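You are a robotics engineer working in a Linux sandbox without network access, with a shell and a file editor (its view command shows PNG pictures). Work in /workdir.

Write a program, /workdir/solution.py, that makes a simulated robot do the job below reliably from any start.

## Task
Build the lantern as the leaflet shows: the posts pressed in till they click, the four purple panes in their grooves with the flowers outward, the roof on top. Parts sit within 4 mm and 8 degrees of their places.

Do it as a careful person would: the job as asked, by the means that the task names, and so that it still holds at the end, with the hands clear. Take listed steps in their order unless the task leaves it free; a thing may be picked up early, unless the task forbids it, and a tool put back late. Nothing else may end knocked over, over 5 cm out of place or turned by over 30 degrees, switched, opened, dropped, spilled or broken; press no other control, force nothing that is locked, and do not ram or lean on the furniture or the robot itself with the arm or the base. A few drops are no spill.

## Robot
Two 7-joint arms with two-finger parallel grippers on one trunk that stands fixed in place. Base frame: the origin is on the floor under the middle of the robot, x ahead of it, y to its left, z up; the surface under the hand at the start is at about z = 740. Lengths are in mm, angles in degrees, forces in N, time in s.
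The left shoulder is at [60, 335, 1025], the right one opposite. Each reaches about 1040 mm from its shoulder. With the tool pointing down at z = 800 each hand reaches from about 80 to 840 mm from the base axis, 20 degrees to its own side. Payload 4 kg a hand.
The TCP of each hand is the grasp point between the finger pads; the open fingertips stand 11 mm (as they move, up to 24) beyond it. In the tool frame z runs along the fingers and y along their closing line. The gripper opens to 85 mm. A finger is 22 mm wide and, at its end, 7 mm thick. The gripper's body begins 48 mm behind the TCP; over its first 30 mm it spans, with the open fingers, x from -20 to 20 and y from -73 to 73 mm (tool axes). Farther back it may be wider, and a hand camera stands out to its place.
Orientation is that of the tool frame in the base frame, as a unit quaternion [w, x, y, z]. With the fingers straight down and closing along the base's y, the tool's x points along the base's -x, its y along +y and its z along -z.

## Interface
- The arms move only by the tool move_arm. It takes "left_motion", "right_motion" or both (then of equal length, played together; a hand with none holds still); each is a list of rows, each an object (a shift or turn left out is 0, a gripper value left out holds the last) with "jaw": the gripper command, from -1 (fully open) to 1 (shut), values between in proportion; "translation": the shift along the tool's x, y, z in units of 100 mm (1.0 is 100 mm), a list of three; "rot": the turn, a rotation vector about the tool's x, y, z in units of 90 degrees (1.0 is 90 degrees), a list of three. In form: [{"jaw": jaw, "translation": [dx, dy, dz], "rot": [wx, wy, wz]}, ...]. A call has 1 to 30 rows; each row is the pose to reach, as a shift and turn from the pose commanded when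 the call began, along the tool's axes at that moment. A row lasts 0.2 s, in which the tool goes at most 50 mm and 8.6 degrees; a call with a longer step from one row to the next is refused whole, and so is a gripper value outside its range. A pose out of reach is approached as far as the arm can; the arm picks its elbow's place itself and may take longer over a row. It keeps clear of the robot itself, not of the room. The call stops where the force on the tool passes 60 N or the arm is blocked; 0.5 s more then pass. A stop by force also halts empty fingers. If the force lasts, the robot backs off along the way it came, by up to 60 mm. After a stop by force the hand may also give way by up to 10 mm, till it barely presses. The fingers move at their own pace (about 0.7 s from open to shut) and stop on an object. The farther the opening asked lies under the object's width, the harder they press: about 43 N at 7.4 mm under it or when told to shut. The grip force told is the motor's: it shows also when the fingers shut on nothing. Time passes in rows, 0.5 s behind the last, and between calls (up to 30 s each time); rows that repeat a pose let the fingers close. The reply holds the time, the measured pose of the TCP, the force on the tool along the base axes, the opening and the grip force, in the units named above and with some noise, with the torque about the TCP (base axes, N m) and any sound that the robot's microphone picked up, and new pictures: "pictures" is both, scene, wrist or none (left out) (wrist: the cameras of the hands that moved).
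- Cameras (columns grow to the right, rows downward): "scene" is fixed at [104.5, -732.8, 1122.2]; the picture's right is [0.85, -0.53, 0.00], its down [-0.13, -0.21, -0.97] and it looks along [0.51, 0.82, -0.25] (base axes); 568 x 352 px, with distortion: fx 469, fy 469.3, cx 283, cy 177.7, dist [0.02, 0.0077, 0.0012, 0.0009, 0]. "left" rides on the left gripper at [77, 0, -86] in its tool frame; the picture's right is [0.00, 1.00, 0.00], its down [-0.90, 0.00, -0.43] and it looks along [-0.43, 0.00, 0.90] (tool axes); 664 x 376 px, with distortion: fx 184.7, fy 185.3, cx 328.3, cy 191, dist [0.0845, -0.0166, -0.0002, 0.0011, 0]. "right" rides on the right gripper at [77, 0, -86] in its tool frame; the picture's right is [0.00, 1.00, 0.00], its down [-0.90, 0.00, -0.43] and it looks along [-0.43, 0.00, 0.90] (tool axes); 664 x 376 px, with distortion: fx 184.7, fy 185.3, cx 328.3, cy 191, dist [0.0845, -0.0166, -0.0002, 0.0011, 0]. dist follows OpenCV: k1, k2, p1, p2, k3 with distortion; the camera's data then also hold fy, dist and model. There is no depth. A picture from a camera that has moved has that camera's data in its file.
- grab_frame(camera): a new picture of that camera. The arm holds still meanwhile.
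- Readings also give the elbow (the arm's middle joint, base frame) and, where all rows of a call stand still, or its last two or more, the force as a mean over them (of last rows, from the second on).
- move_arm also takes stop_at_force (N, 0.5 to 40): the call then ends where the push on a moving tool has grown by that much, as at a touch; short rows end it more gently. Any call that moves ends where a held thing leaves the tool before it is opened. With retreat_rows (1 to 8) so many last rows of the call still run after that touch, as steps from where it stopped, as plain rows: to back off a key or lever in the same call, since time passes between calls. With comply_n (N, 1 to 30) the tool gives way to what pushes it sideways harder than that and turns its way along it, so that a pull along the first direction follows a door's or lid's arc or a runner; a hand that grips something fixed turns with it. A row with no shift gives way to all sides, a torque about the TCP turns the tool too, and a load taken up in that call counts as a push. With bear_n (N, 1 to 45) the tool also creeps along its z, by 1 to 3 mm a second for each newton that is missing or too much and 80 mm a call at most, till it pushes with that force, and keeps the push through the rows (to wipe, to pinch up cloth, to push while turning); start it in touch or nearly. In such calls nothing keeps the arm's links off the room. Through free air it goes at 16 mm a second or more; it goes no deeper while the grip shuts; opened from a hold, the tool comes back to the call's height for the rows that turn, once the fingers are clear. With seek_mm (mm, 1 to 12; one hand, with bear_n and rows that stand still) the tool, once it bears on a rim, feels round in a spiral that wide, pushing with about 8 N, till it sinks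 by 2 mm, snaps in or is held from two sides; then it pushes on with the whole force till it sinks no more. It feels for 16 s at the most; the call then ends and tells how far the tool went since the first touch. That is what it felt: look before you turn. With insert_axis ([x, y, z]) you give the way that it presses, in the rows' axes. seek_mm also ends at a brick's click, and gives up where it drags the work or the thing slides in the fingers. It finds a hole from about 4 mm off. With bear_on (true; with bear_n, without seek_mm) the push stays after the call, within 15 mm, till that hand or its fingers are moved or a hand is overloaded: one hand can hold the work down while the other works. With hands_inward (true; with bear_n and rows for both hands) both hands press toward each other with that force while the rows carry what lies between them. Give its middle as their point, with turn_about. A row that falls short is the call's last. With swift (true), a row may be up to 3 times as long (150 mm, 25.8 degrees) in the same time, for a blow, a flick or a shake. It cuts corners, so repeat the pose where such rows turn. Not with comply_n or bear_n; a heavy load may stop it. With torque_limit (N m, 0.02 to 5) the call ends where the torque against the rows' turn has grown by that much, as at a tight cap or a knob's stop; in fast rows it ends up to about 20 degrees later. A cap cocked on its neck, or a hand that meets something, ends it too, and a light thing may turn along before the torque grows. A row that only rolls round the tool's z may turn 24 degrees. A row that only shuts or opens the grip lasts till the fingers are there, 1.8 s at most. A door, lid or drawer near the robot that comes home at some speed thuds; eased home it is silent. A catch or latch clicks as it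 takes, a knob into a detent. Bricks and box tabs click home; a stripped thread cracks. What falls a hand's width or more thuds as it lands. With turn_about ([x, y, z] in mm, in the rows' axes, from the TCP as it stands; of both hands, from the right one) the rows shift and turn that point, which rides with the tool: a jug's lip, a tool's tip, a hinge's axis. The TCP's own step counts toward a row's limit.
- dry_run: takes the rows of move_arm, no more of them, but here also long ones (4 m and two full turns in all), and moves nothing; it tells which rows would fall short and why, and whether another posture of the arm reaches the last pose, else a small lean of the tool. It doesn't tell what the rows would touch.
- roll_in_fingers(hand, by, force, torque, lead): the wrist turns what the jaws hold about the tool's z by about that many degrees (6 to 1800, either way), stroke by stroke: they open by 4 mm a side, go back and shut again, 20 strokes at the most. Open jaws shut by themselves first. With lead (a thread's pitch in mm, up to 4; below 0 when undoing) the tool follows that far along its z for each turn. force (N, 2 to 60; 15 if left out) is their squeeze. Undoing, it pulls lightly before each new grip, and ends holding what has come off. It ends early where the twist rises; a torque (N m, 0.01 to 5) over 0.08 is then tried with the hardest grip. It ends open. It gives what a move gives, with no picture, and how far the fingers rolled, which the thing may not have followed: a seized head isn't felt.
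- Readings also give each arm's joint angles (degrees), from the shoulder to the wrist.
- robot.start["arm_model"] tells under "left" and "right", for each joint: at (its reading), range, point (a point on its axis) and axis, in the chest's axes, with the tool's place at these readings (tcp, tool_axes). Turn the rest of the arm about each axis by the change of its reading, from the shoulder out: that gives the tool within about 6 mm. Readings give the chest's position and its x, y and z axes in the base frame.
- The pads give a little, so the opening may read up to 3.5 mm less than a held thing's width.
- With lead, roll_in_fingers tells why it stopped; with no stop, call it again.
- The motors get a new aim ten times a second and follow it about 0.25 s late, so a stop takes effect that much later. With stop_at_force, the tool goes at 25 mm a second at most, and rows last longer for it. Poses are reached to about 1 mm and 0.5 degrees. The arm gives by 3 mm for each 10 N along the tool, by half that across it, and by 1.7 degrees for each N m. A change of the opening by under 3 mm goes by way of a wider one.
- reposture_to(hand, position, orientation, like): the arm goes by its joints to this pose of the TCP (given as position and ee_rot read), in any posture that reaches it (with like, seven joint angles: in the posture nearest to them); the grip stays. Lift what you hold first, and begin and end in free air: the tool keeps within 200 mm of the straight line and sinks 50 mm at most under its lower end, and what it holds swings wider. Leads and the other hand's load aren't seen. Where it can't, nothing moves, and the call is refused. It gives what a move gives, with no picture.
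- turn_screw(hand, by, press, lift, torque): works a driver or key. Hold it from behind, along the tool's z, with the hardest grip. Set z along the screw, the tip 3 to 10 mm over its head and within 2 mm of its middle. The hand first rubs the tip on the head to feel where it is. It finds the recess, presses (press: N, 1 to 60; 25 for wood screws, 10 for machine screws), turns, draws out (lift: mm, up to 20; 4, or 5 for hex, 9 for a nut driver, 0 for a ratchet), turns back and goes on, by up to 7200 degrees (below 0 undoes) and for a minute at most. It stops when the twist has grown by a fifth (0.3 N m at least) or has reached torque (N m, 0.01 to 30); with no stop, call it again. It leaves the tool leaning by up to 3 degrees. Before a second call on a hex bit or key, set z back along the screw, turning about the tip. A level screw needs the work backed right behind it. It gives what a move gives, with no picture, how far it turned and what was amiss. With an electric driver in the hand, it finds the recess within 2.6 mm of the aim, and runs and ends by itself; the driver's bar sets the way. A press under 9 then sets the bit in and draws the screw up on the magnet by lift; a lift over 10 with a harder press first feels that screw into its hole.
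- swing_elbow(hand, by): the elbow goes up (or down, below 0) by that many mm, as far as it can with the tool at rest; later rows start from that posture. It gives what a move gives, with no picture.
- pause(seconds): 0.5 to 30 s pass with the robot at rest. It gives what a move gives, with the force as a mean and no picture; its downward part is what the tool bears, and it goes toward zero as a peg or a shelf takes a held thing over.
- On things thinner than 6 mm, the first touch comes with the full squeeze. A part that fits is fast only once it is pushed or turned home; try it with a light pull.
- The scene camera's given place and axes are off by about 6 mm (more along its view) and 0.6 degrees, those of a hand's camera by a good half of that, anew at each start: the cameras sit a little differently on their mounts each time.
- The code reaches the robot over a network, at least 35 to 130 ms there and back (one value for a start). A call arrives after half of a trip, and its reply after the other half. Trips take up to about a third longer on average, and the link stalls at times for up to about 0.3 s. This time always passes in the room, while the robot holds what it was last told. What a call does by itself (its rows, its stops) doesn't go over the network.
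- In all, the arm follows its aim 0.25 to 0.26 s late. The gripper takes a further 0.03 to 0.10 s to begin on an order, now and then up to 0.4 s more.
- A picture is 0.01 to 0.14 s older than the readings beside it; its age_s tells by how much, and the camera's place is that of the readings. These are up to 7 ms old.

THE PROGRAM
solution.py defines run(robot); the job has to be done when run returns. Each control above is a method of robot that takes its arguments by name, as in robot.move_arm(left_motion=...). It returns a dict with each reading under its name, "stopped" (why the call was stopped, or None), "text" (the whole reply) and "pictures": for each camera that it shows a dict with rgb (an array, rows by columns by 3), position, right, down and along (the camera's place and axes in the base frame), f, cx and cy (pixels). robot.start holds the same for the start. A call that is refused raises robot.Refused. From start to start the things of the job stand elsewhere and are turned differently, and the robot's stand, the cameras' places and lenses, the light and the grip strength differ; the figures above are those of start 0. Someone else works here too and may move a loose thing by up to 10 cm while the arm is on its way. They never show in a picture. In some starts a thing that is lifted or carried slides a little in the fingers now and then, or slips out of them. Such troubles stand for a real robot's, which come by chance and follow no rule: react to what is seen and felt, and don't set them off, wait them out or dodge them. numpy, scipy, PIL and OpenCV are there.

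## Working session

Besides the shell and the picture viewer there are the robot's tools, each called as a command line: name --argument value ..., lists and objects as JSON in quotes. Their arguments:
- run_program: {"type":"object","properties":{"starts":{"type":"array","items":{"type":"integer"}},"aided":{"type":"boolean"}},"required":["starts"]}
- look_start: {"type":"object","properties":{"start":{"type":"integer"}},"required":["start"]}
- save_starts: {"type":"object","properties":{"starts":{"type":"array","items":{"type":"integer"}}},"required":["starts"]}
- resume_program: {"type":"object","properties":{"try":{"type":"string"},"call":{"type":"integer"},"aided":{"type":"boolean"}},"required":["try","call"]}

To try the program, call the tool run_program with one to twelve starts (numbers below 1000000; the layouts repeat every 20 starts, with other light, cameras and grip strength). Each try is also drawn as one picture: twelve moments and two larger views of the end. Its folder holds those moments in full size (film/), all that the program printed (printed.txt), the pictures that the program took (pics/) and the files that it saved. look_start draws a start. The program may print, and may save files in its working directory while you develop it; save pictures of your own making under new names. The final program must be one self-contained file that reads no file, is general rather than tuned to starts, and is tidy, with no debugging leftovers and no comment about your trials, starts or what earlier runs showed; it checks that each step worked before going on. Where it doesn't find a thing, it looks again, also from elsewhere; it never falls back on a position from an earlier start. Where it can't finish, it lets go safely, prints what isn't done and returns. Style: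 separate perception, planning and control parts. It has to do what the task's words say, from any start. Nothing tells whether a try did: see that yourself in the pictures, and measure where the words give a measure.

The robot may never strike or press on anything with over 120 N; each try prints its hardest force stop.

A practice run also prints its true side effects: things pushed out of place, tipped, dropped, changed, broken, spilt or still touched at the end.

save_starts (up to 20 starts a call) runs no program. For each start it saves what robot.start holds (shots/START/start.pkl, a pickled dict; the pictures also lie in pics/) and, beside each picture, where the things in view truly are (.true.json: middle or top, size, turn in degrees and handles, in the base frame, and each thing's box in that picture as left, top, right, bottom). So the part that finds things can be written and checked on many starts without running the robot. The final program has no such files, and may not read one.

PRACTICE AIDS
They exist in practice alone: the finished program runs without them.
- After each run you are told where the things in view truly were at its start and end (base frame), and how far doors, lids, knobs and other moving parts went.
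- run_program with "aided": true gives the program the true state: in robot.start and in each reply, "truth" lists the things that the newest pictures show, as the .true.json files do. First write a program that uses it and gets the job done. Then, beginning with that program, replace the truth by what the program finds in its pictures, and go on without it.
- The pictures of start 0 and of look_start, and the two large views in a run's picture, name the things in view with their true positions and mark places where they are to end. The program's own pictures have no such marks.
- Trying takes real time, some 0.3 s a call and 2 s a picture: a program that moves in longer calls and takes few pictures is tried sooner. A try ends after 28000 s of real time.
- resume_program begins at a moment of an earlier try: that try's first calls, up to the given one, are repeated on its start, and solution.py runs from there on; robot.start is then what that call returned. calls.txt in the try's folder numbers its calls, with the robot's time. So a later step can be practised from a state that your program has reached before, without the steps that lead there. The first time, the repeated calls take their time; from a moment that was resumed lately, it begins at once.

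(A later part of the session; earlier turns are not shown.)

run_program --starts '[2,8,9,11,12,13,14,15,16,17,18,19]' --aided true

```text
start 2: the program ran to its end; ended at 414 s after 141 calls; force stops 0; side effects: none; picture: runs/026_start2/film.png
truly, at the start (base frame, mm): lantern base middle [603.0, -23.0, 751.0], turned 33.0 degrees; battery candle middle [650.0, 141.0, 760.0], turned -113.0 degrees; amber shade middle [670.0, 242.0, 778.0], turned -21.0 degrees; purple pane middle [475.0, -331.0, 812.0], turned -83.0 degrees; purple pane middle [548.0, -352.0, 812.0], turned -83.0 degrees; purple pane middle [614.0, -314.0, 812.0], turned -83.0 degrees; purple pane middle [687.0, -336.0, 812.0], turned -83.0 degrees; lantern roof middle [715.0, 408.0, 771.0], turned -85.0 degrees; grooved post middle [484.0, 313.0, 821.0], turned -94.0 degrees; grooved post middle [479.0, 238.0, 821.0], turned -94.0 degrees; grooved post middle [559.0, 309.0, 821.0], turned -94.0 degrees; grooved post middle [554.0, 234.0, 821.0], turned -94.0 degrees; pane board middle [596.0, -369.0, 754.0], turned -83.0 degrees; post board middle [605.0, 326.0, 750.0], turned -94.0 degrees
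truly, at the end (base frame, mm): lantern base middle [557.0, -5.0, 751.0], turned 33.0 degrees; battery candle middle [532.0, 58.0, 772.0], turned -162.0 degrees; amber shade middle [537.0, -46.0, 791.0], turned -68.0 degrees; purple pane middle [475.0, -331.0, 812.0], turned -83.0 degrees; purple pane middle [548.0, -352.0, 812.0], turned -83.0 degrees; purple pane middle [614.0, -314.0, 812.0], turned -83.0 degrees; purple pane middle [687.0, -336.0, 812.0], turned -83.0 degrees; lantern roof middle [715.0, 408.0, 771.0], turned -85.0 degrees; grooved post middle [537.0, -94.0, 818.0], turned -148.0 degrees; grooved post middle [646.0, -25.0, 818.0], turned -147.0 degrees; grooved post middle [468.0, 14.0, 818.0], turned -147.0 degrees; grooved post middle [576.0, 84.0, 818.0], turned -148.0 degrees; pane board middle [596.0, -369.0, 754.0], turned -83.0 degrees
Trouble with a post: the post left the fingers.
Not done; not yet in the lantern: candle, shade, pane, pane, pane, pane, roof.

start 8: the program ran to its end; ended at 328 s after 115 calls; force stops 0; side effects: none; picture: runs/026_start8/film.png
truly, at the start (base frame, mm): lantern base middle [615.0, 2.0, 751.0], turned -76.0 degrees; battery candle middle [387.0, 140.0, 760.0], turned -135.0 degrees; amber shade middle [563.0, 175.0, 770.0], turned 16.0 degrees; purple pane middle [449.0, -218.0, 812.0], turned -85.0 degrees; purple pane middle [521.0, -242.0, 812.0], turned -85.0 degrees; purple pane middle [588.0, -206.0, 812.0], turned -85.0 degrees; purple pane middle [660.0, -229.0, 812.0], turned -85.0 degrees; lantern roof middle [682.0, 375.0, 771.0], turned 77.0 degrees; grooved post middle [458.0, 354.0, 821.0], turned -89.0 degrees; grooved post middle [459.0, 279.0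, 821.0], turned -89.0 degrees; grooved post middle [533.0, 355.0, 821.0], turned -89.0 degrees; grooved post middle [534.0, 280.0, 821.0], turned -89.0 degrees; post board middle [578.0, 375.0, 750.0], turned -89.0 degrees; pane board middle [568.0, -260.0, 754.0], turned -85.0 degrees
truly, at the end (base frame, mm): lantern base middle [556.0, -1.0, 751.0], turned -76.0 degrees; battery candle middle [459.0, 81.0, 760.0], turned -157.0 degrees; amber shade middle [560.0, -134.0, 778.0], turned 34.0 degrees; purple pane middle [449.0, -218.0, 812.0], turned -85.0 degrees; purple pane middle [521.0, -242.0, 812.0], turned -85.0 degrees; purple pane middle [590.0, -205.0, 812.0], turned -85.0 degrees; purple pane middle [660.0, -229.0, 812.0], turned -85.0 degrees; lantern roof middle [682.0, 375.0, 771.0], turned 77.0 degrees; grooved post middle [635.0, -48.0, 818.0], turned -165.0 degrees; grooved post middle [510.0, -80.0, 818.0], turned -166.0 degrees; grooved post middle [603.0, 77.0, 818.0], turned -76.0 degrees; grooved post middle [478.0, 45.0, 818.0], turned -165.0 degrees; post board middle [578.0, 375.0, 750.0], turned -89.0 degrees
Not done; not yet in the lantern: candle, shade, pane, pane, pane, pane, roof.

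start 9: the program ran to its end; ended at 290 s after 104 calls; force stops 0; side effects: none; picture: runs/026_start9/film.png
truly, at the start (base frame, mm): lantern base middle [431.0, 86.0, 751.0], turned 123.0 degrees; battery candle middle [328.0, 570.0, 760.0], turned -106.0 degrees; amber shade middle [261.0, 114.0, 770.0], turned -107.0 degrees; purple pane middle [337.0, -160.0, 812.0], turned -83.0 degrees; purple pane middle [410.0, -181.0, 812.0], turned -83.0 degrees; purple pane middle [476.0, -143.0, 812.0], turned -83.0 degrees; purple pane middle [549.0, -164.0, 812.0], turned -83.0 degrees; lantern roof middle [609.0, 372.0, 770.0], turned -172.0 degrees; grooved post middle [320.0, 340.0, 821.0], turned -90.0 degrees; grooved post middle [320.0, 265.0, 821.0], turned -90.0 degrees; grooved post middle [395.0, 340.0, 821.0], turned -90.0 degrees; grooved post middle [395.0, 265.0, 821.0], turned -90.0 degrees; pane board middle [458.0, -198.0, 754.0], turned -83.0 degrees; post board middle [440.0, 360.0, 750.0], turned -90.0 degrees; lantern leaflet middle [766.0, 27.0, 873.0], turned -93.0 degrees
truly, at the end (base frame, mm): lantern base middle [430.0, 86.0, 751.0], turned 122.0 degrees; battery candle middle [386.0, 175.0, 758.0], turned -178.0 degrees; amber shade middle [409.0, 84.0, 791.0], turned 172.0 degrees; purple pane middle [337.0, -160.0, 812.0], turned -83.0 degrees; purple pane middle [410.0, -181.0, 812.0], turned -83.0 degrees; purple pane middle [476.0, -143.0, 812.0], turned -83.0 degrees; purple pane middle [549.0, -164.0, 812.0], turned -83.0 degrees; lantern roof middle [609.0, 372.0, 770.0], turned -172.0 degrees; grooved post middle [411.0, -3.0, 818.0], turned -147.0 degrees; grooved post middle [519.0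, 66.0, 818.0], turned -147.0 degrees; grooved post middle [450.0, 175.0, 818.0], turned -147.0 degrees; grooved post middle [341.0, 105.0, 818.0], turned -147.0 degrees; post board middle [440.0, 360.0, 750.0], turned -90.0 degrees
Not done; not yet in the lantern: candle, shade, pane, pane, pane, pane, roof.

start 11: the program ran to its end; ended at 324 s after 111 calls; force stops 0; side effects: none; picture: runs/026_start11/film.png
truly, at the start (base frame, mm): lantern base middle [559.0, 46.0, 751.0], turned -148.0 degrees; battery candle middle [558.0, 535.0, 768.0], turned -133.0 degrees; amber shade middle [463.0, 222.0, 770.0], turned -22.0 degrees; purple pane middle [495.0, -200.0, 812.0], turned -98.0 degrees; purple pane middle [560.0, -240.0, 812.0], turned -98.0 degrees; purple pane middle [634.0, -220.0, 812.0], turned -98.0 degrees; purple pane middle [699.0, -259.0, 812.0], turned -98.0 degrees; lantern roof middle [681.0, 346.0, 771.0], turned -53.0 degrees; grooved post middle [470.0, 390.0, 821.0], turned -90.0 degrees; grooved post middle [470.0, 315.0, 821.0], turned -90.0 degrees; grooved post middle [545.0, 390.0, 821.0], turned -90.0 degrees; grooved post middle [545.0, 315.0, 821.0], turned -90.0 degrees; pane board middle [602.0, -268.0, 754.0], turned -98.0 degrees; post board middle [590.0, 410.0, 750.0], turned -90.0 degrees; lantern leaflet middle [912.0, 175.0, 873.0], turned -89.0 degrees
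truly, at the end (base frame, mm): lantern base middle [529.0, 43.0, 751.0], turned -148.0 degrees; battery candle middle [472.0, 353.0, 768.0], turned 179.0 degrees; amber shade middle [701.0, -115.0, 766.0], turned -40.0 degrees; purple pane middle [495.0, -200.0, 812.0], turned -98.0 degrees; purple pane middle [560.0, -240.0, 812.0], turned -98.0 degrees; purple pane middle [634.0, -220.0, 812.0], turned -98.0 degrees; purple pane middle [699.0, -259.0, 812.0], turned -98.0 degrees; lantern roof middle [681.0, 346.0, 771.0], turned -53.0 degrees; grooved post middle [508.0, -45.0, 818.0], turned -148.0 degrees; grooved post middle [618.0, 23.0, 818.0], turned -147.0 degrees; grooved post middle [549.0, 132.0, 818.0], turned -147.0 degrees; grooved post middle [440.0, 64.0, 818.0], turned -148.0 degrees; post board middle [590.0, 410.0, 750.0], turned -90.0 degrees
Not done; not yet in the lantern: candle, shade, pane, pane, pane, pane, roof.

start 12: the program ran to its end; ended at 302 s after 103 calls; force stops 0; side effects: none; picture: runs/026_start12/film.png
truly, at the start (base frame, mm): lantern base middle [426.0, -14.0, 751.0], turned -144.0 degrees; battery candle middle [267.0, 529.0, 760.0], turned 47.0 degrees; amber shade middle [243.0, 40.0, 770.0], turned -53.0 degrees; purple pane middle [285.0, -250.0, 812.0], turned -90.0 degrees; purple pane middle [355.0, -280.0, 812.0], turned -90.0 degrees; purple pane middle [425.0, -250.0, 812.0], turned -90.0 degrees; purple pane middle [495.0, -281.0, 812.0], turned -90.0 degrees; lantern roof middle [513.0, 345.0, 771.0], turned 41.0 degrees; grooved post middle [270.0, 290.0, 821.0], turned -90.0 degrees; grooved post middle [270.0, 215.0, 821.0], turned -90.0 degrees; grooved post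 middle [345.0, 290.0, 821.0], turned -90.0 degrees; grooved post middle [345.0, 215.0, 821.0], turned -90.0 degrees; pane board middle [401.0, -303.0, 754.0], turned -90.0 degrees; post board middle [390.0, 310.0, 750.0], turned -90.0 degrees; lantern leaflet middle [696.0, -134.0, 873.0], turned -83.0 degrees
truly, at the end (base frame, mm): lantern base middle [426.0, -14.0, 751.0], turned -144.0 degrees; battery candle middle [402.0, 100.0, 760.0], turned -20.0 degrees; amber shade middle [454.0, -28.0, 791.0], turned -33.0 degrees; purple pane middle [285.0, -250.0, 812.0], turned -90.0 degrees; purple pane middle [355.0, -280.0, 812.0], turned -90.0 degrees; purple pane middle [425.0, -250.0, 812.0], turned -90.0 degrees; purple pane middle [495.0, -281.0, 812.0], turned -90.0 degrees; lantern roof middle [513.0, 345.0, 771.0], turned 41.0 degrees; grooved post middle [516.0, -28.0, 818.0], turned -144.0 degrees; grooved post middle [412.0, -104.0, 818.0], turned -144.0 degrees; grooved post middle [336.0, 0.0, 818.0], turned -144.0 degrees; grooved post middle [440.0, 76.0, 818.0], turned -143.0 degrees; pane board middle [401.0, -303.0, 754.0], turned -90.0 degrees; post board middle [390.0, 310.0, 750.0], turned -90.0 degrees
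Not done; not yet in the lantern: candle, shade, pane, pane, pane, pane, roof.

start 13: the program ran to its end; ended at 299 s after 104 calls; force stops 0; side effects: none; picture: runs/026_start13/film.png
truly, at the start (base frame, mm): lantern base middle [446.0, 46.0, 751.0], turned -150.0 degrees; battery candle middle [375.0, 432.0, 768.0], turned 140.0 degrees; amber shade middle [445.0, 370.0, 778.0], turned 22.0 degrees; purple pane middle [385.0, -285.0, 812.0], turned -87.0 degrees; purple pane middle [457.0, -311.0, 812.0], turned -87.0 degrees; purple pane middle [525.0, -277.0, 812.0], turned -87.0 degrees; purple pane middle [597.0, -303.0, 812.0], turned -87.0 degrees; lantern roof middle [641.0, 356.0, 771.0], turned -89.0 degrees; grooved post middle [384.0, 292.0, 821.0], turned -82.0 degrees; grooved post middle [395.0, 218.0, 821.0], turned -82.0 degrees; grooved post middle [459.0, 302.0, 821.0], turned -82.0 degrees; grooved post middle [469.0, 228.0, 821.0], turned -82.0 degrees; pane board middle [503.0, -331.0, 754.0], turned -87.0 degrees; post board middle [500.0, 328.0, 750.0], turned -82.0 degrees; lantern leaflet middle [825.0, -23.0, 873.0], turned -86.0 degrees
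truly, at the end (base frame, mm): lantern base middle [447.0, 46.0, 751.0], turned -150.0 degrees; battery candle middle [385.0, 9.0, 778.0], turned 83.0 degrees; amber shade middle [501.0, -112.0, 770.0], turned 75.0 degrees; purple pane middle [385.0, -285.0, 812.0], turned -87.0 degrees; purple pane middle [457.0, -311.0, 812.0], turned -87.0 degrees; purple pane middle [525.0, -277.0, 812.0], turned -87.0 degrees; purple pane middle [597.0, -303.0, 812.0], turned -87.0 degrees; lantern roof middle [641.0, 356.0, 771.0], turned -89.0 degrees; grooved post middle [535.0, 23.0, 818.0], turned -150.0 degrees; grooved post middle [423.0, -42.0, 818.0], turned -149.0 degrees; grooved post middle [470.0, 134.0, 818.0], turned -150.0 degrees; grooved post middle [358.0, 69.0, 818.0], turned -149.0 degrees; pane board middle [503.0, -331.0, 754.0], turned -87.0 degrees; post board middle [500.0, 328.0, 750.0], turned -82.0 degrees
Not done; not yet in the lantern: candle, shade, pane, pane, pane, pane, roof.

start 14: the program ran to its end; ended at 319 s after 101 calls; force stops 0; side effects: none; picture: runs/026_start14/film.png
truly, at the start (base frame, mm): lantern base middle [359.0, -71.0, 751.0], turned -15.0 degrees; battery candle middle [244.0, 497.0, 760.0], turned -6.0 degrees; amber shade middle [258.0, 103.0, 770.0], turned 22.0 degrees; purple pane middle [292.0, -267.0, 812.0], turned -91.0 degrees; purple pane middle [362.0, -298.0, 812.0], turned -91.0 degrees; purple pane middle [432.0, -270.0, 812.0], turned -91.0 degrees; purple pane middle [502.0, -302.0, 812.0], turned -91.0 degrees; lantern roof middle [463.0, 419.0, 771.0], turned -174.0 degrees; grooved post middle [270.0, 290.0, 821.0], turned -90.0 degrees; grooved post middle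 [270.0, 215.0, 821.0], turned -90.0 degrees; grooved post middle [345.0, 290.0, 821.0], turned -90.0 degrees; grooved post middle [345.0, 215.0, 821.0], turned -90.0 degrees; pane board middle [406.0, -322.0, 754.0], turned -91.0 degrees; lantern leaflet middle [727.0, -93.0, 873.0], turned -81.0 degrees; post board middle [390.0, 310.0, 750.0], turned -90.0 degrees
truly, at the end (base frame, mm): lantern base middle [359.0, -71.0, 751.0], turned -15.0 degrees; battery candle middle [505.0, -5.0, 758.0], turned 155.0 degrees; amber shade middle [347.0, -45.0, 791.0], turned 64.0 degrees; purple pane middle [292.0, -267.0, 812.0], turned -91.0 degrees; purple pane middle [362.0, -298.0, 812.0], turned -91.0 degrees; purple pane middle [432.0, -270.0, 812.0], turned -91.0 degrees; purple pane middle [502.0, -302.0, 812.0], turned -91.0 degrees; lantern roof middle [463.0, 419.0, 771.0], turned -174.0 degrees; grooved post middle [404.0, -151.0, 818.0], turned -106.0 degrees; grooved post middle [438.0, -26.0, 818.0], turned -106.0 degrees; grooved post middle [314.0, 8.0, 818.0], turned -106.0 degrees; grooved post middle [280.0, -116.0, 818.0], turned 164.0 degrees; pane board middle [406.0, -322.0, 754.0], turned -91.0 degrees; post board middle [390.0, 310.0, 750.0], turned -90.0 degrees
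Not done; not yet in the lantern: candle, shade, pane, pane, pane, pane, roof.

start 15: the program ran to its end; ended at 669 s after 199 calls; force stops 0; side effects: none; picture: runs/026_start15/film.png
truly, at the start (base frame, mm): lantern base middle [520.0, 10.0, 751.0], turned 75.0 degrees; battery candle middle [543.0, 547.0, 765.0], turned -110.0 degrees; amber shade middle [619.0, 560.0, 774.0], turned -43.0 degrees; purple pane middle [472.0, -216.0, 812.0], turned -92.0 degrees; purple pane middle [541.0, -249.0, 812.0], turned -92.0 degrees; purple pane middle [612.0, -221.0, 812.0], turned -92.0 degrees; purple pane middle [681.0, -254.0, 812.0], turned -92.0 degrees; lantern roof middle [684.0, 390.0, 771.0], turned -76.0 degrees; grooved post middle [480.0, 386.0, 821.0], turned -90.0 degrees; grooved post middle [481.0, 311.0, 821.0], turned -90.0 degrees; grooved post middle [555.0, 386.0, 821.0], turned -90.0 degrees; grooved post middle [556.0, 311.0, 821.0], turned -90.0 degrees; post board middle [600.0, 407.0, 750.0], turned -90.0 degrees; pane board middle [585.0, -273.0, 754.0], turned -92.0 degrees
truly, at the end (base frame, mm): lantern base middle [522.0, 14.0, 751.0], turned 74.0 degrees; battery candle middle [543.0, 547.0, 765.0], turned -110.0 degrees; amber shade middle [619.0, 560.0, 774.0], turned -43.0 degrees; purple pane middle [472.0, -216.0, 812.0], turned -92.0 degrees; purple pane middle [541.0, -249.0, 812.0], turned -92.0 degrees; purple pane middle [612.0, -221.0, 812.0], turned -92.0 degrees; purple pane middle [681.0, -254.0, 812.0], turned -92.0 degrees; lantern roof middle [684.0, 390.0, 771.0], turned -76.0 degrees; grooved post middle [566.0, -66.0, 818.0], turned 164.0 degrees; grooved post middle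 [602.0, 58.0, 818.0], turned -106.0 degrees; grooved post middle [555.0, 386.0, 821.0], turned -90.0 degrees; grooved post middle [556.0, 311.0, 821.0], turned -90.0 degrees; post board middle [600.0, 407.0, 750.0], turned -90.0 degrees
Trouble with a post: the post left the fingers.
Trouble with a post: the post left the fingers.
Trouble with a post: the lantern was not found again.
Trouble with a post: the lantern was not found again.
Trouble with a post: the lantern was not found again.
Trouble with a post: the lantern was not found again.
Trouble with a post: the lantern was not found again.
Stopped: the lantern was not found again.
Not done; not yet in the lantern: post, post, post, candle, shade, pane, pane, pane, pane, roof.

start 16: the program ran to its end; ended at 283 s after 98 calls; force stops 0; side effects: none; picture: runs/026_start16/film.png
truly, at the start (base frame, mm): lantern base middle [490.0, 63.0, 751.0], turned -177.0 degrees; battery candle middle [617.0, 421.0, 768.0], turned 21.0 degrees; amber shade middle [419.0, 526.0, 775.0], turned 56.0 degrees; purple pane middle [411.0, -193.0, 812.0], turned -92.0 degrees; purple pane middle [480.0, -225.0, 812.0], turned -92.0 degrees; purple pane middle [551.0, -197.0, 812.0], turned -92.0 degrees; purple pane middle [620.0, -229.0, 812.0], turned -92.0 degrees; lantern roof middle [579.0, 257.0, 771.0], turned -97.0 degrees; grooved post middle [362.0, 351.0, 821.0], turned -85.0 degrees; grooved post middle [369.0, 277.0, 821.0], turned -85.0 degrees; grooved post middle [437.0, 359.0, 821.0], turned -85.0 degrees; grooved post middle [444.0, 284.0, 821.0], turned -85.0 degrees; post board middle [480.0, 383.0, 750.0], turned -85.0 degrees; pane board middle [525.0, -248.0, 754.0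], turned -92.0 degrees
truly, at the end (base frame, mm): lantern base middle [490.0, 63.0, 751.0], turned -177.0 degrees; battery candle middle [486.0, 51.0, 783.0], turned 26.0 degrees; amber shade middle [492.0, 162.0, 777.0], turned 14.0 degrees; purple pane middle [411.0, -193.0, 812.0], turned -92.0 degrees; purple pane middle [480.0, -225.0, 812.0], turned -92.0 degrees; purple pane middle [551.0, -197.0, 812.0], turned -92.0 degrees; purple pane middle [620.0, -229.0, 812.0], turned -92.0 degrees; lantern roof middle [579.0, 257.0, 771.0], turned -97.0 degrees; grooved post middle [558.0, 2.0, 818.0], turned -87.0 degrees; grooved post middle [551.0, 131.0, 818.0], turned -86.0 degrees; grooved post middle [430.0, -5.0, 818.0], turned -177.0 degrees; grooved post middle [422.0, 124.0, 818.0], turned -87.0 degrees; post board middle [480.0, 383.0, 750.0], turned -85.0 degrees
Not done; not yet in the lantern: candle, shade, pane, pane, pane, pane, roof.

start 17: the program ran to its end; ended at 324 s after 109 calls; force stops 0; side effects: none; picture: runs/026_start17/film.png
truly, at the start (base frame, mm): lantern base middle [563.0, -118.0, 751.0], turned 74.0 degrees; battery candle middle [406.0, -3.0, 760.0], turned 87.0 degrees; amber shade middle [509.0, 382.0, 778.0], turned 174.0 degrees; purple pane middle [437.0, -356.0, 812.0], turned -99.0 degrees; purple pane middle [501.0, -397.0, 812.0], turned -99.0 degrees; purple pane middle [575.0, -379.0, 812.0], turned -99.0 degrees; purple pane middle [639.0, -421.0, 812.0], turned -99.0 degrees; lantern roof middle [648.0, 306.0, 771.0], turned 74.0 degrees; grooved post middle [401.0, 237.0, 821.0], turned -91.0 degrees; grooved post middle [400.0, 162.0, 821.0], turned -91.0 degrees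; grooved post middle [476.0, 236.0, 821.0], turned -91.0 degrees; grooved post middle [475.0, 161.0, 821.0], turned -91.0 degrees; pane board middle [542.0, -427.0, 754.0], turned -99.0 degrees; post board middle [521.0, 256.0, 750.0], turned -91.0 degrees
truly, at the end (base frame, mm): lantern base middle [566.0, -10.0, 751.0], turned 73.0 degrees; battery candle middle [632.0, -9.0, 776.0], turned 87.0 degrees; amber shade middle [544.0, 155.0, 778.0], turned 161.0 degrees; purple pane middle [437.0, -356.0, 812.0], turned -99.0 degrees; purple pane middle [501.0, -397.0, 812.0], turned -99.0 degrees; purple pane middle [575.0, -379.0, 812.0], turned -99.0 degrees; purple pane middle [639.0, -421.0, 812.0], turned -99.0 degrees; lantern roof middle [648.0, 306.0, 771.0], turned 74.0 degrees; grooved post middle [646.0, 32.0, 818.0], turned -107.0 degrees; grooved post middle [608.0, -91.0, 818.0], turned -107.0 degrees; grooved post middle [523.0, 71.0, 818.0], turned -107.0 degrees; grooved post middle [485.0, -53.0, 818.0], turned -107.0 degrees; pane board middle [542.0, -427.0, 754.0], turned -99.0 degrees; post board middle [521.0, 256.0, 750.0], turned -91.0 degrees
Not done; not yet in the lantern: candle, shade, pane, pane, pane, pane, roof.

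start 18: the program ran to its end; ended at 299 s after 109 calls; force stops 0; side effects: none; picture: runs/026_start18/film.png
truly, at the start (base frame, mm): lantern base middle [538.0, 13.0, 751.0], turned -51.0 degrees; battery candle middle [384.0, 57.0, 760.0], turned -93.0 degrees; amber shade middle [551.0, 375.0, 778.0], turned 178.0 degrees; purple pane middle [446.0, -219.0, 812.0], turned -97.0 degrees; purple pane middle [513.0, -257.0, 812.0], turned -97.0 degrees; purple pane middle [586.0, -235.0, 812.0], turned -97.0 degrees; purple pane middle [652.0, -273.0, 812.0], turned -97.0 degrees; lantern roof middle [687.0, 372.0, 771.0], turned -179.0 degrees; grooved post middle [450.0, 314.0, 821.0], turned -90.0 degrees; grooved post middle [450.0, 239.0, 821.0], turned -90.0 degrees; grooved post middle [525.0, 315.0, 821.0], turned -90.0 degrees; grooved post middle [525.0, 240.0, 821.0], turned -90.0 degrees; post board middle [570.0, 335.0, 750.0], turned -90.0 degrees; pane board middle [555.0, -284.0, 754.0], turned -97.0 degrees
truly, at the end (base frame, mm): lantern base middle [538.0, 13.0, 751.0], turned -51.0 degrees; battery candle middle [597.0, 13.0, 776.0], turned 134.0 degrees; amber shade middle [577.0, 284.0, 775.0], turned 109.0 degrees; purple pane middle [446.0, -219.0, 812.0], turned -97.0 degrees; purple pane middle [513.0, -257.0, 812.0], turned -97.0 degrees; purple pane middle [586.0, -235.0, 812.0], turned -97.0 degrees; purple pane middle [652.0, -273.0, 812.0], turned -97.0 degrees; lantern roof middle [687.0, 372.0, 771.0], turned -178.0 degrees; grooved post middle [629.0, 3.0, 818.0], turned -140.0 degrees; grooved post middle [529.0, -78.0, 818.0], turned -141.0 degrees; grooved post middle [548.0, 103.0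, 818.0], turned -140.0 degrees; grooved post middle [448.0, 22.0, 818.0], turned -140.0 degrees; post board middle [570.0, 335.0, 750.0], turned -90.0 degrees; pane board middle [555.0, -284.0, 754.0], turned -97.0 degrees
Not done; not yet in the lantern: candle, shade, pane, pane, pane, pane, roof.

start 19: the program ran to its end; ended at 288 s after 104 calls; force stops 0; side effects: none; picture: runs/026_start19/film.png
truly, at the start (base frame, mm): lantern base middle [498.0, 32.0, 751.0], turned -147.0 degrees; battery candle middle [308.0, 337.0, 760.0], turned 111.0 degrees; amber shade middle [472.0, 495.0, 778.0], turned 111.0 degrees; purple pane middle [366.0, -209.0, 812.0], turned -90.0 degrees; purple pane middle [436.0, -239.0, 812.0], turned -90.0 degrees; purple pane middle [506.0, -209.0, 812.0], turned -90.0 degrees; purple pane middle [576.0, -239.0, 812.0], turned -90.0 degrees; lantern roof middle [595.0, 345.0, 771.0], turned 103.0 degrees; grooved post middle [376.0, 351.0, 821.0], turned -90.0 degrees; grooved post middle [376.0, 276.0, 821.0], turned -90.0 degrees; grooved post middle [451.0, 351.0, 821.0], turned -90.0 degrees; grooved post middle [451.0, 276.0, 821.0], turned -90.0 degrees; post board middle [496.0, 370.0, 750.0], turned -90.0 degrees; pane board middle [481.0, -261.0, 754.0], turned -90.0 degrees
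truly, at the end (base frame, mm): lantern base middle [497.0, 32.0, 751.0], turned -146.0 degrees; battery candle middle [538.0, -72.0, 760.0], turned 87.0 degrees; amber shade middle [511.0, 369.0, 781.0], turned 99.0 degrees; purple pane middle [366.0, -209.0, 812.0], turned -90.0 degrees; purple pane middle [436.0, -239.0, 812.0], turned -90.0 degrees; purple pane middle [506.0, -209.0, 812.0], turned -90.0 degrees; purple pane middle [576.0, -239.0, 812.0], turned -90.0 degrees; lantern roof middle [595.0, 345.0, 771.0], turned 103.0 degrees; grooved post middle [479.0, -57.0, 818.0], turned -146.0 degrees; grooved post middle [587.0, 14.0, 818.0], turned -147.0 degrees; grooved post middle [408.0, 50.0, 818.0], turned -145.0 degrees; grooved post middle [515.0, 121.0, 818.0], turned -146.0 degrees; post board middle [496.0, 370.0, 750.0], turned -90.0 degrees; pane board middle [481.0, -261.0, 754.0], turned -90.0 degrees
Not done; not yet in the lantern: candle, shade, pane, pane, pane, pane, roof.
```

```bash
cd /workdir/dev; python3 dropstat.py '026_*'; grep -c TROUBLE ../runs/026_*/dbg.txt | tr '\n' ' '
```

```text
026_start2 130 candle [557.1  -7.4] 10 11 [([532.0, 58.0, 772.0], 133)]
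026_start2 140 shade [554.   -4.4] 11 11 [([537.0, -46.0, 791.0], 6)]
026_start8 101 candle [529.6  19.9] 7 11 [([459.0, 81.0, 760.0], 0)]
026_start8 114 shade [558.2   0.6] 12 12 [([560.0, -134.0, 778.0], 180)]
026_start9 93 candle [414.7 162.2] 13 18 [([386.0, 175.0, 758.0], 90)]
026_start9 103 shade [430.8  86.5] 14 17 [([409.0, 84.0, 791.0], 8)]
026_start11 98 candle [541.1 271.3] 8 17 [([472.0, 353.0, 768.0], 0)]
026_start11 110 shade [527.8  42.7] 10 10 [([701.0, -115.0, 766.0], 90)]
026_start12 92 candle [418.3  22.5] 16 20 [([402.0, 100.0, 760.0], 0)]
026_start12 102 shade [427.5 -14.8] 10 10 [([454.0, -28.0, 791.0], 7)]
026_start13 93 candle [447.9  45.5] 14 14 [([385.0, 9.0, 778.0], 0)]
026_start13 103 shade [449.7  49.3] 13 13 [([501.0, -112.0, 770.0], 180)]
026_start14 90 candle [359.  -72.2] 18 20 [([505.0, -5.0, 758.0], 90)]
026_start14 100 shade [359.8 -72.4] 10 11 [([347.0, -45.0, 791.0], 7)]
026_start16 87 candle [491.3  64. ] 14 14 [([486.0, 51.0, 783.0], 0)]
026_start16 97 shade [478.4 142. ] 11 16 [([492.0, 162.0, 777.0], 62)]
026_start17 98 candle [567.8  -8.2] 9 9 [([632.0, -9.0, 776.0], 90)]
026_start17 108 shade [557.6  70.9] 9 14 [([544.0, 155.0, 778.0], 0)]
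026_start18 95 candle [538.7  12.6] 10 10 [([597.0, 13.0, 776.0], 90)]
026_start18 108 shade [542.9 156.3] 7 14 [([577.0, 284.0, 775.0], 90)]
026_start19 93 candle [495.4  30.6] 14 14 [([538.0, -72.0, 760.0], 0)]
026_start19 103 shade [485.3 262. ] 7 16 [([511.0, 369.0, 781.0], 83)]
../runs/026_start11/dbg.txt:0 ../runs/026_start12/dbg.txt:0 ../runs/026_start13/dbg.txt:0 ../runs/026_start14/dbg.txt:0 ../runs/026_start15/dbg.txt:7 ../runs/026_start16/dbg.txt:0 ../runs/026_start17/dbg.txt:0 ../runs/026_start18/dbg.txt:0 ../runs/026_start19/dbg.txt:0 ../runs/026_start2/dbg.txt:1 ../runs/026_start8/dbg.txt:0 ../runs/026_start9/dbg.txt:0 
```

View /workdir/v/a.png

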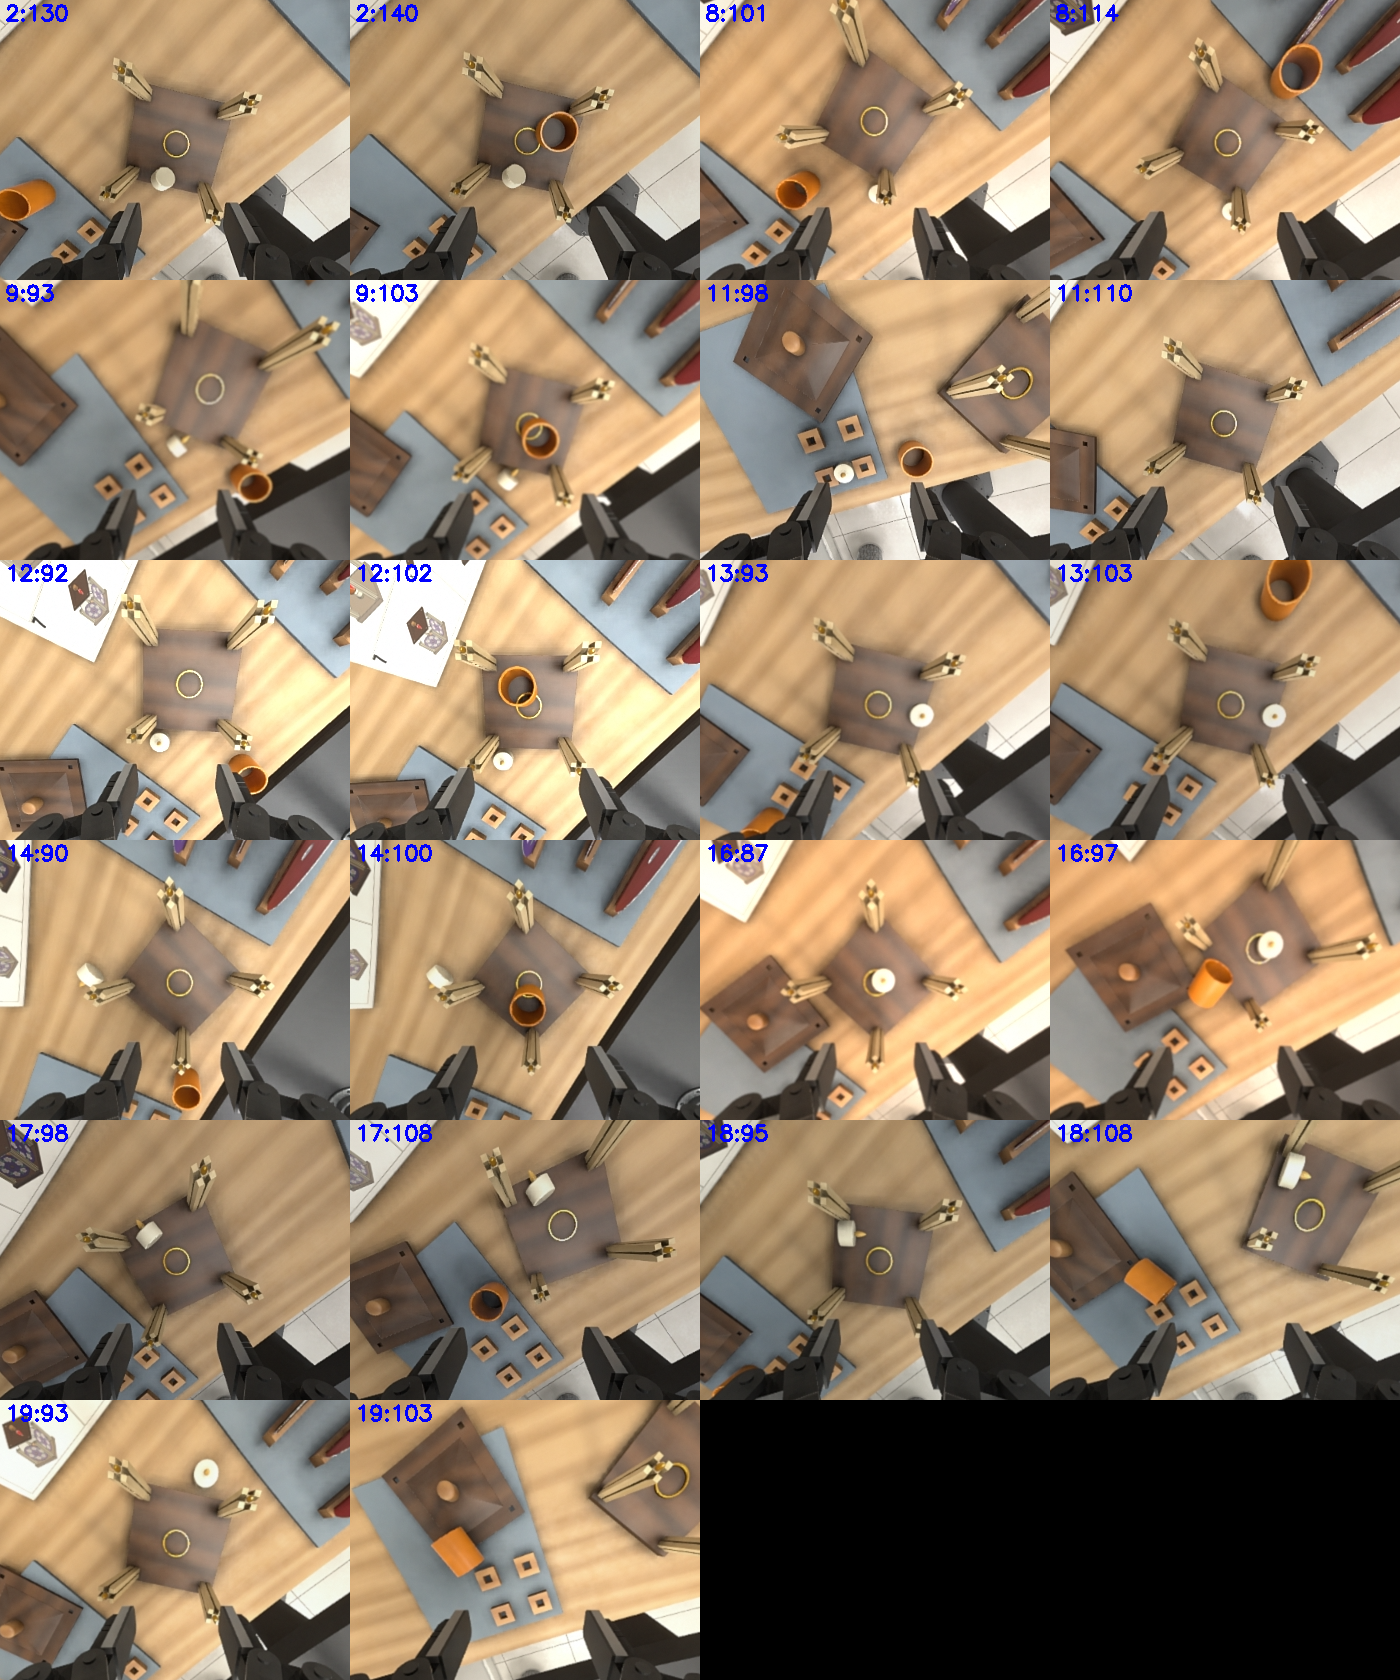

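```bash
cd /workdir; cut -c1-200 runs/026_start15/dbg.txt | sed -n '9,60p'; cd dev; python3 slip.py '026_*' | cut -c1-300
```

```text
[21 66] margin 49.26
[24 87]   confirm post ([480.3 386.9 884.4] y-0.1 t0.0) 0.93 0.82
[26 90]   confirm post ([480.3 387.  884.4] y-0.3 t0.0) 0.91 0.83
[29 96] grip ([481.2 386.7 872.8] y-90.5 t179.4) 18.8 [-0.16 -0.02 -0.07]
[31 101]   >> heard: thud 
[31 101] TROUBLE post the post left the fingers
[38 122] stray post ([599.1  64.2 768. ] y-22.0 t90.2)
[38 122] margin 49.26
[41 153]   confirm post ([599.2  64.2 768.1] y-13.6 t90.0) 0.96 1.0
[43 162]   confirm post ([599.3  64.1 768.3] y0.5 t89.6) 0.94 1.0
[45 167] grip ([584.4   3.9 786.9] y76.0 t178.3) 18.3 [ 0.07 -0.14  0.26]
[49 178]   offered ([-0.1 -0.7  0.5] y-0.2 t0.7) [0.84 0.98 0.98 0.99 0.44] 0.82
[50 181]   offered ([-0.  -0.1  0.1] y0.0 t0.3) [0.31 0.99 0.99 0.99 0.41] 0.85
[54 188] grip ([ 428.6   22.5 1020. ] y0.9 t134.1) 17.9 [-0.13  0.14 -0.12]
[58 199]    held [0.93 0.89 0.62 0.52] 0.92 [  0.39  -0.   -11.57] [  0.49   0.06 -10.89] [-0.08 -0.08  0.02]
[58 199]   track ([520.1   9.  758. ] y75.1 t0.0) 0.9 179
[60 207]    held [0.98 0.79 0.73 0.66] 0.98 [  0.39  -0.   -11.57] [  0.4    0.06 -11.03] [-0.04  0.07  0.03]
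[60 207]   track ([520.6  10.1 758. ] y74.9 t0.0) 0.94 123
[62 213]   >> heard: snap stopped in row 23 (left hand): TOUCH
[62 213]  felt True [-0.3   0.45 -0.33] [-0.4  0.   0. ]
[65 217]   track ([520.2   9.3 758. ] y74.9 t0.0) 1.0 165
[65 217]   inspect post ([0.7 0.4 0.8] y-0.3 t0.0) 0.97 123
[65 217] margin 48.85
[66 220]   confirm post ([480.9 311.4 884.7] y0.4 t0.0) 0.93 0.87
[68 223]   confirm post ([480.7 311.7 884.7] y0.5 t0.0) 0.92 0.91
[71 229] grip ([480.4 312.6 872.4] y-89.7 t179.7) 17.6 [ 0.02  0.21 -0.22]
[73 233]    held [0.72 0.59 0.53 0.43] 0.71 [  1.    -0.   -12.27] [  0.12   0.15 -10.58] [0.07 0.75 0.03]
[73 233]   track ([519.8   9.6 758. ] y75.1 t0.0) 0.88 354
[74 236]   >> heard: thud stopped in row 12 (left hand): the held thing left the tool
[74 236] TROUBLE post the post left the fingers
[79 249]   track ([519.7   9.5 758. ] y75.1 t0.0) 0.84 910
[79 249] stray post ([598.4  55.1 883. ] y166.4 t0.3)
[79 249] margin 49.22
[80 260]   confirm post ([599.   55.2 882.9] y164.9 t0.0) 0.9 1.0
[82 263]   confirm post ([598.9  55.2 882.9] y164.9 t0.0) 0.86 0.95
[84 267]   >> heard: snap 
[84 267] grip ([598.6  54.9 872.5] y-105.3 t179.8) 17.9 [0.43 0.03 0.5 ]
[86 271]    held [0.71 0.7  0.64 0.5 ] 0.75 [ -0.38  -0.   -10.43] [ -0.74   0.08 -16.96] [ 0.17 -1.4   0.03]
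[86 271]   track ([513.8   8.1 758. ] y80.0 t0.0) 0.07 355
[103 337] TROUBLE post the lantern was not found again
[105 340] margin 49.22
[108 348]    held [0.51 0.55 0.39 0.41] 0.77 [ -0.38  -0.   -16.98] [-2.35  0.06 -9.94] [ 0.16 -2.22  0.01]
[108 348]   track ([524.   13.6 758. ] y78.8 t0.0) 0.09 326
[125 416] TROUBLE post the lantern was not found again
[127 418] margin 49.22
[130 427]    held [0.36 0.3  0.27 0.2 ] 0.7 [-0.38  0.   -9.98] [ -2.08   0.07 -10.73] [ 0.17 -4.11  0.02]
[130 427]   track ([519.8   2.9 758. ] y78.7 t0.0) 0.2 355
[147 491] TROUBLE post the lantern was not found again
[149 494] margin 49.22
[152 502]    held [0.57 0.64 0.36 0.25] 0.75 [ -2.08   0.07 -10.73] [-2.84  0.21 -5.76] [ 0.24 -2.08  0.03]
[152 502]   track ([523.1  15.4 758. ] y79.8 t0.0) 0.08 327
[169 567] TROUBLE post the lantern was not found again
026_start11 37 t121.0 +2s post d[ 0.7 -0.3  7.7] tilt1
026_start12 32 t119.5 +13s post d[ 0.2 -0.   2.4] tilt0
026_start13 
026_start14 47 t165.3 +18s post d[ 0.1 -0.3  2.2] tilt0
026_start15 47 t171.6 +5s post d[-0.3 -0.3  0.1] tilt46 | 58 t199.0 +11s post d[ 0.2  0.4 -0.2] tilt0 | 74 t236.4 OUT thud | 92 t292.1 +25s post d[-1.2  0.1 -0.1] tilt3 | 102 t333.6 +66s post d[-2.2 -0.6  0. ] tilt5 | 119 t386.8 +119s post d[-2.1  0.6 -0.3] tilt7 | 143 t473.2 +206s post d[-1.7 -0.2 
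026_start16 30 t97.8 +5s post d[-0.2 -0.3  2.4] tilt0
026_start17 51 t168.2 +1s post d[-0.1  0.1  6.6] tilt1
026_start18 
026_start19 
026_start2 83 t231.3 OUT thud | 97 t287.3 +8s post d[-0.3  0.4  0.4] tilt58 | 98 t289.1 +10s post d[ 0.  -0.2 -0.1] tilt45 | 108 t318.8 +15s post d[ 0.  -0.7 -0. ] tilt0
026_start8 
026_start9 
```

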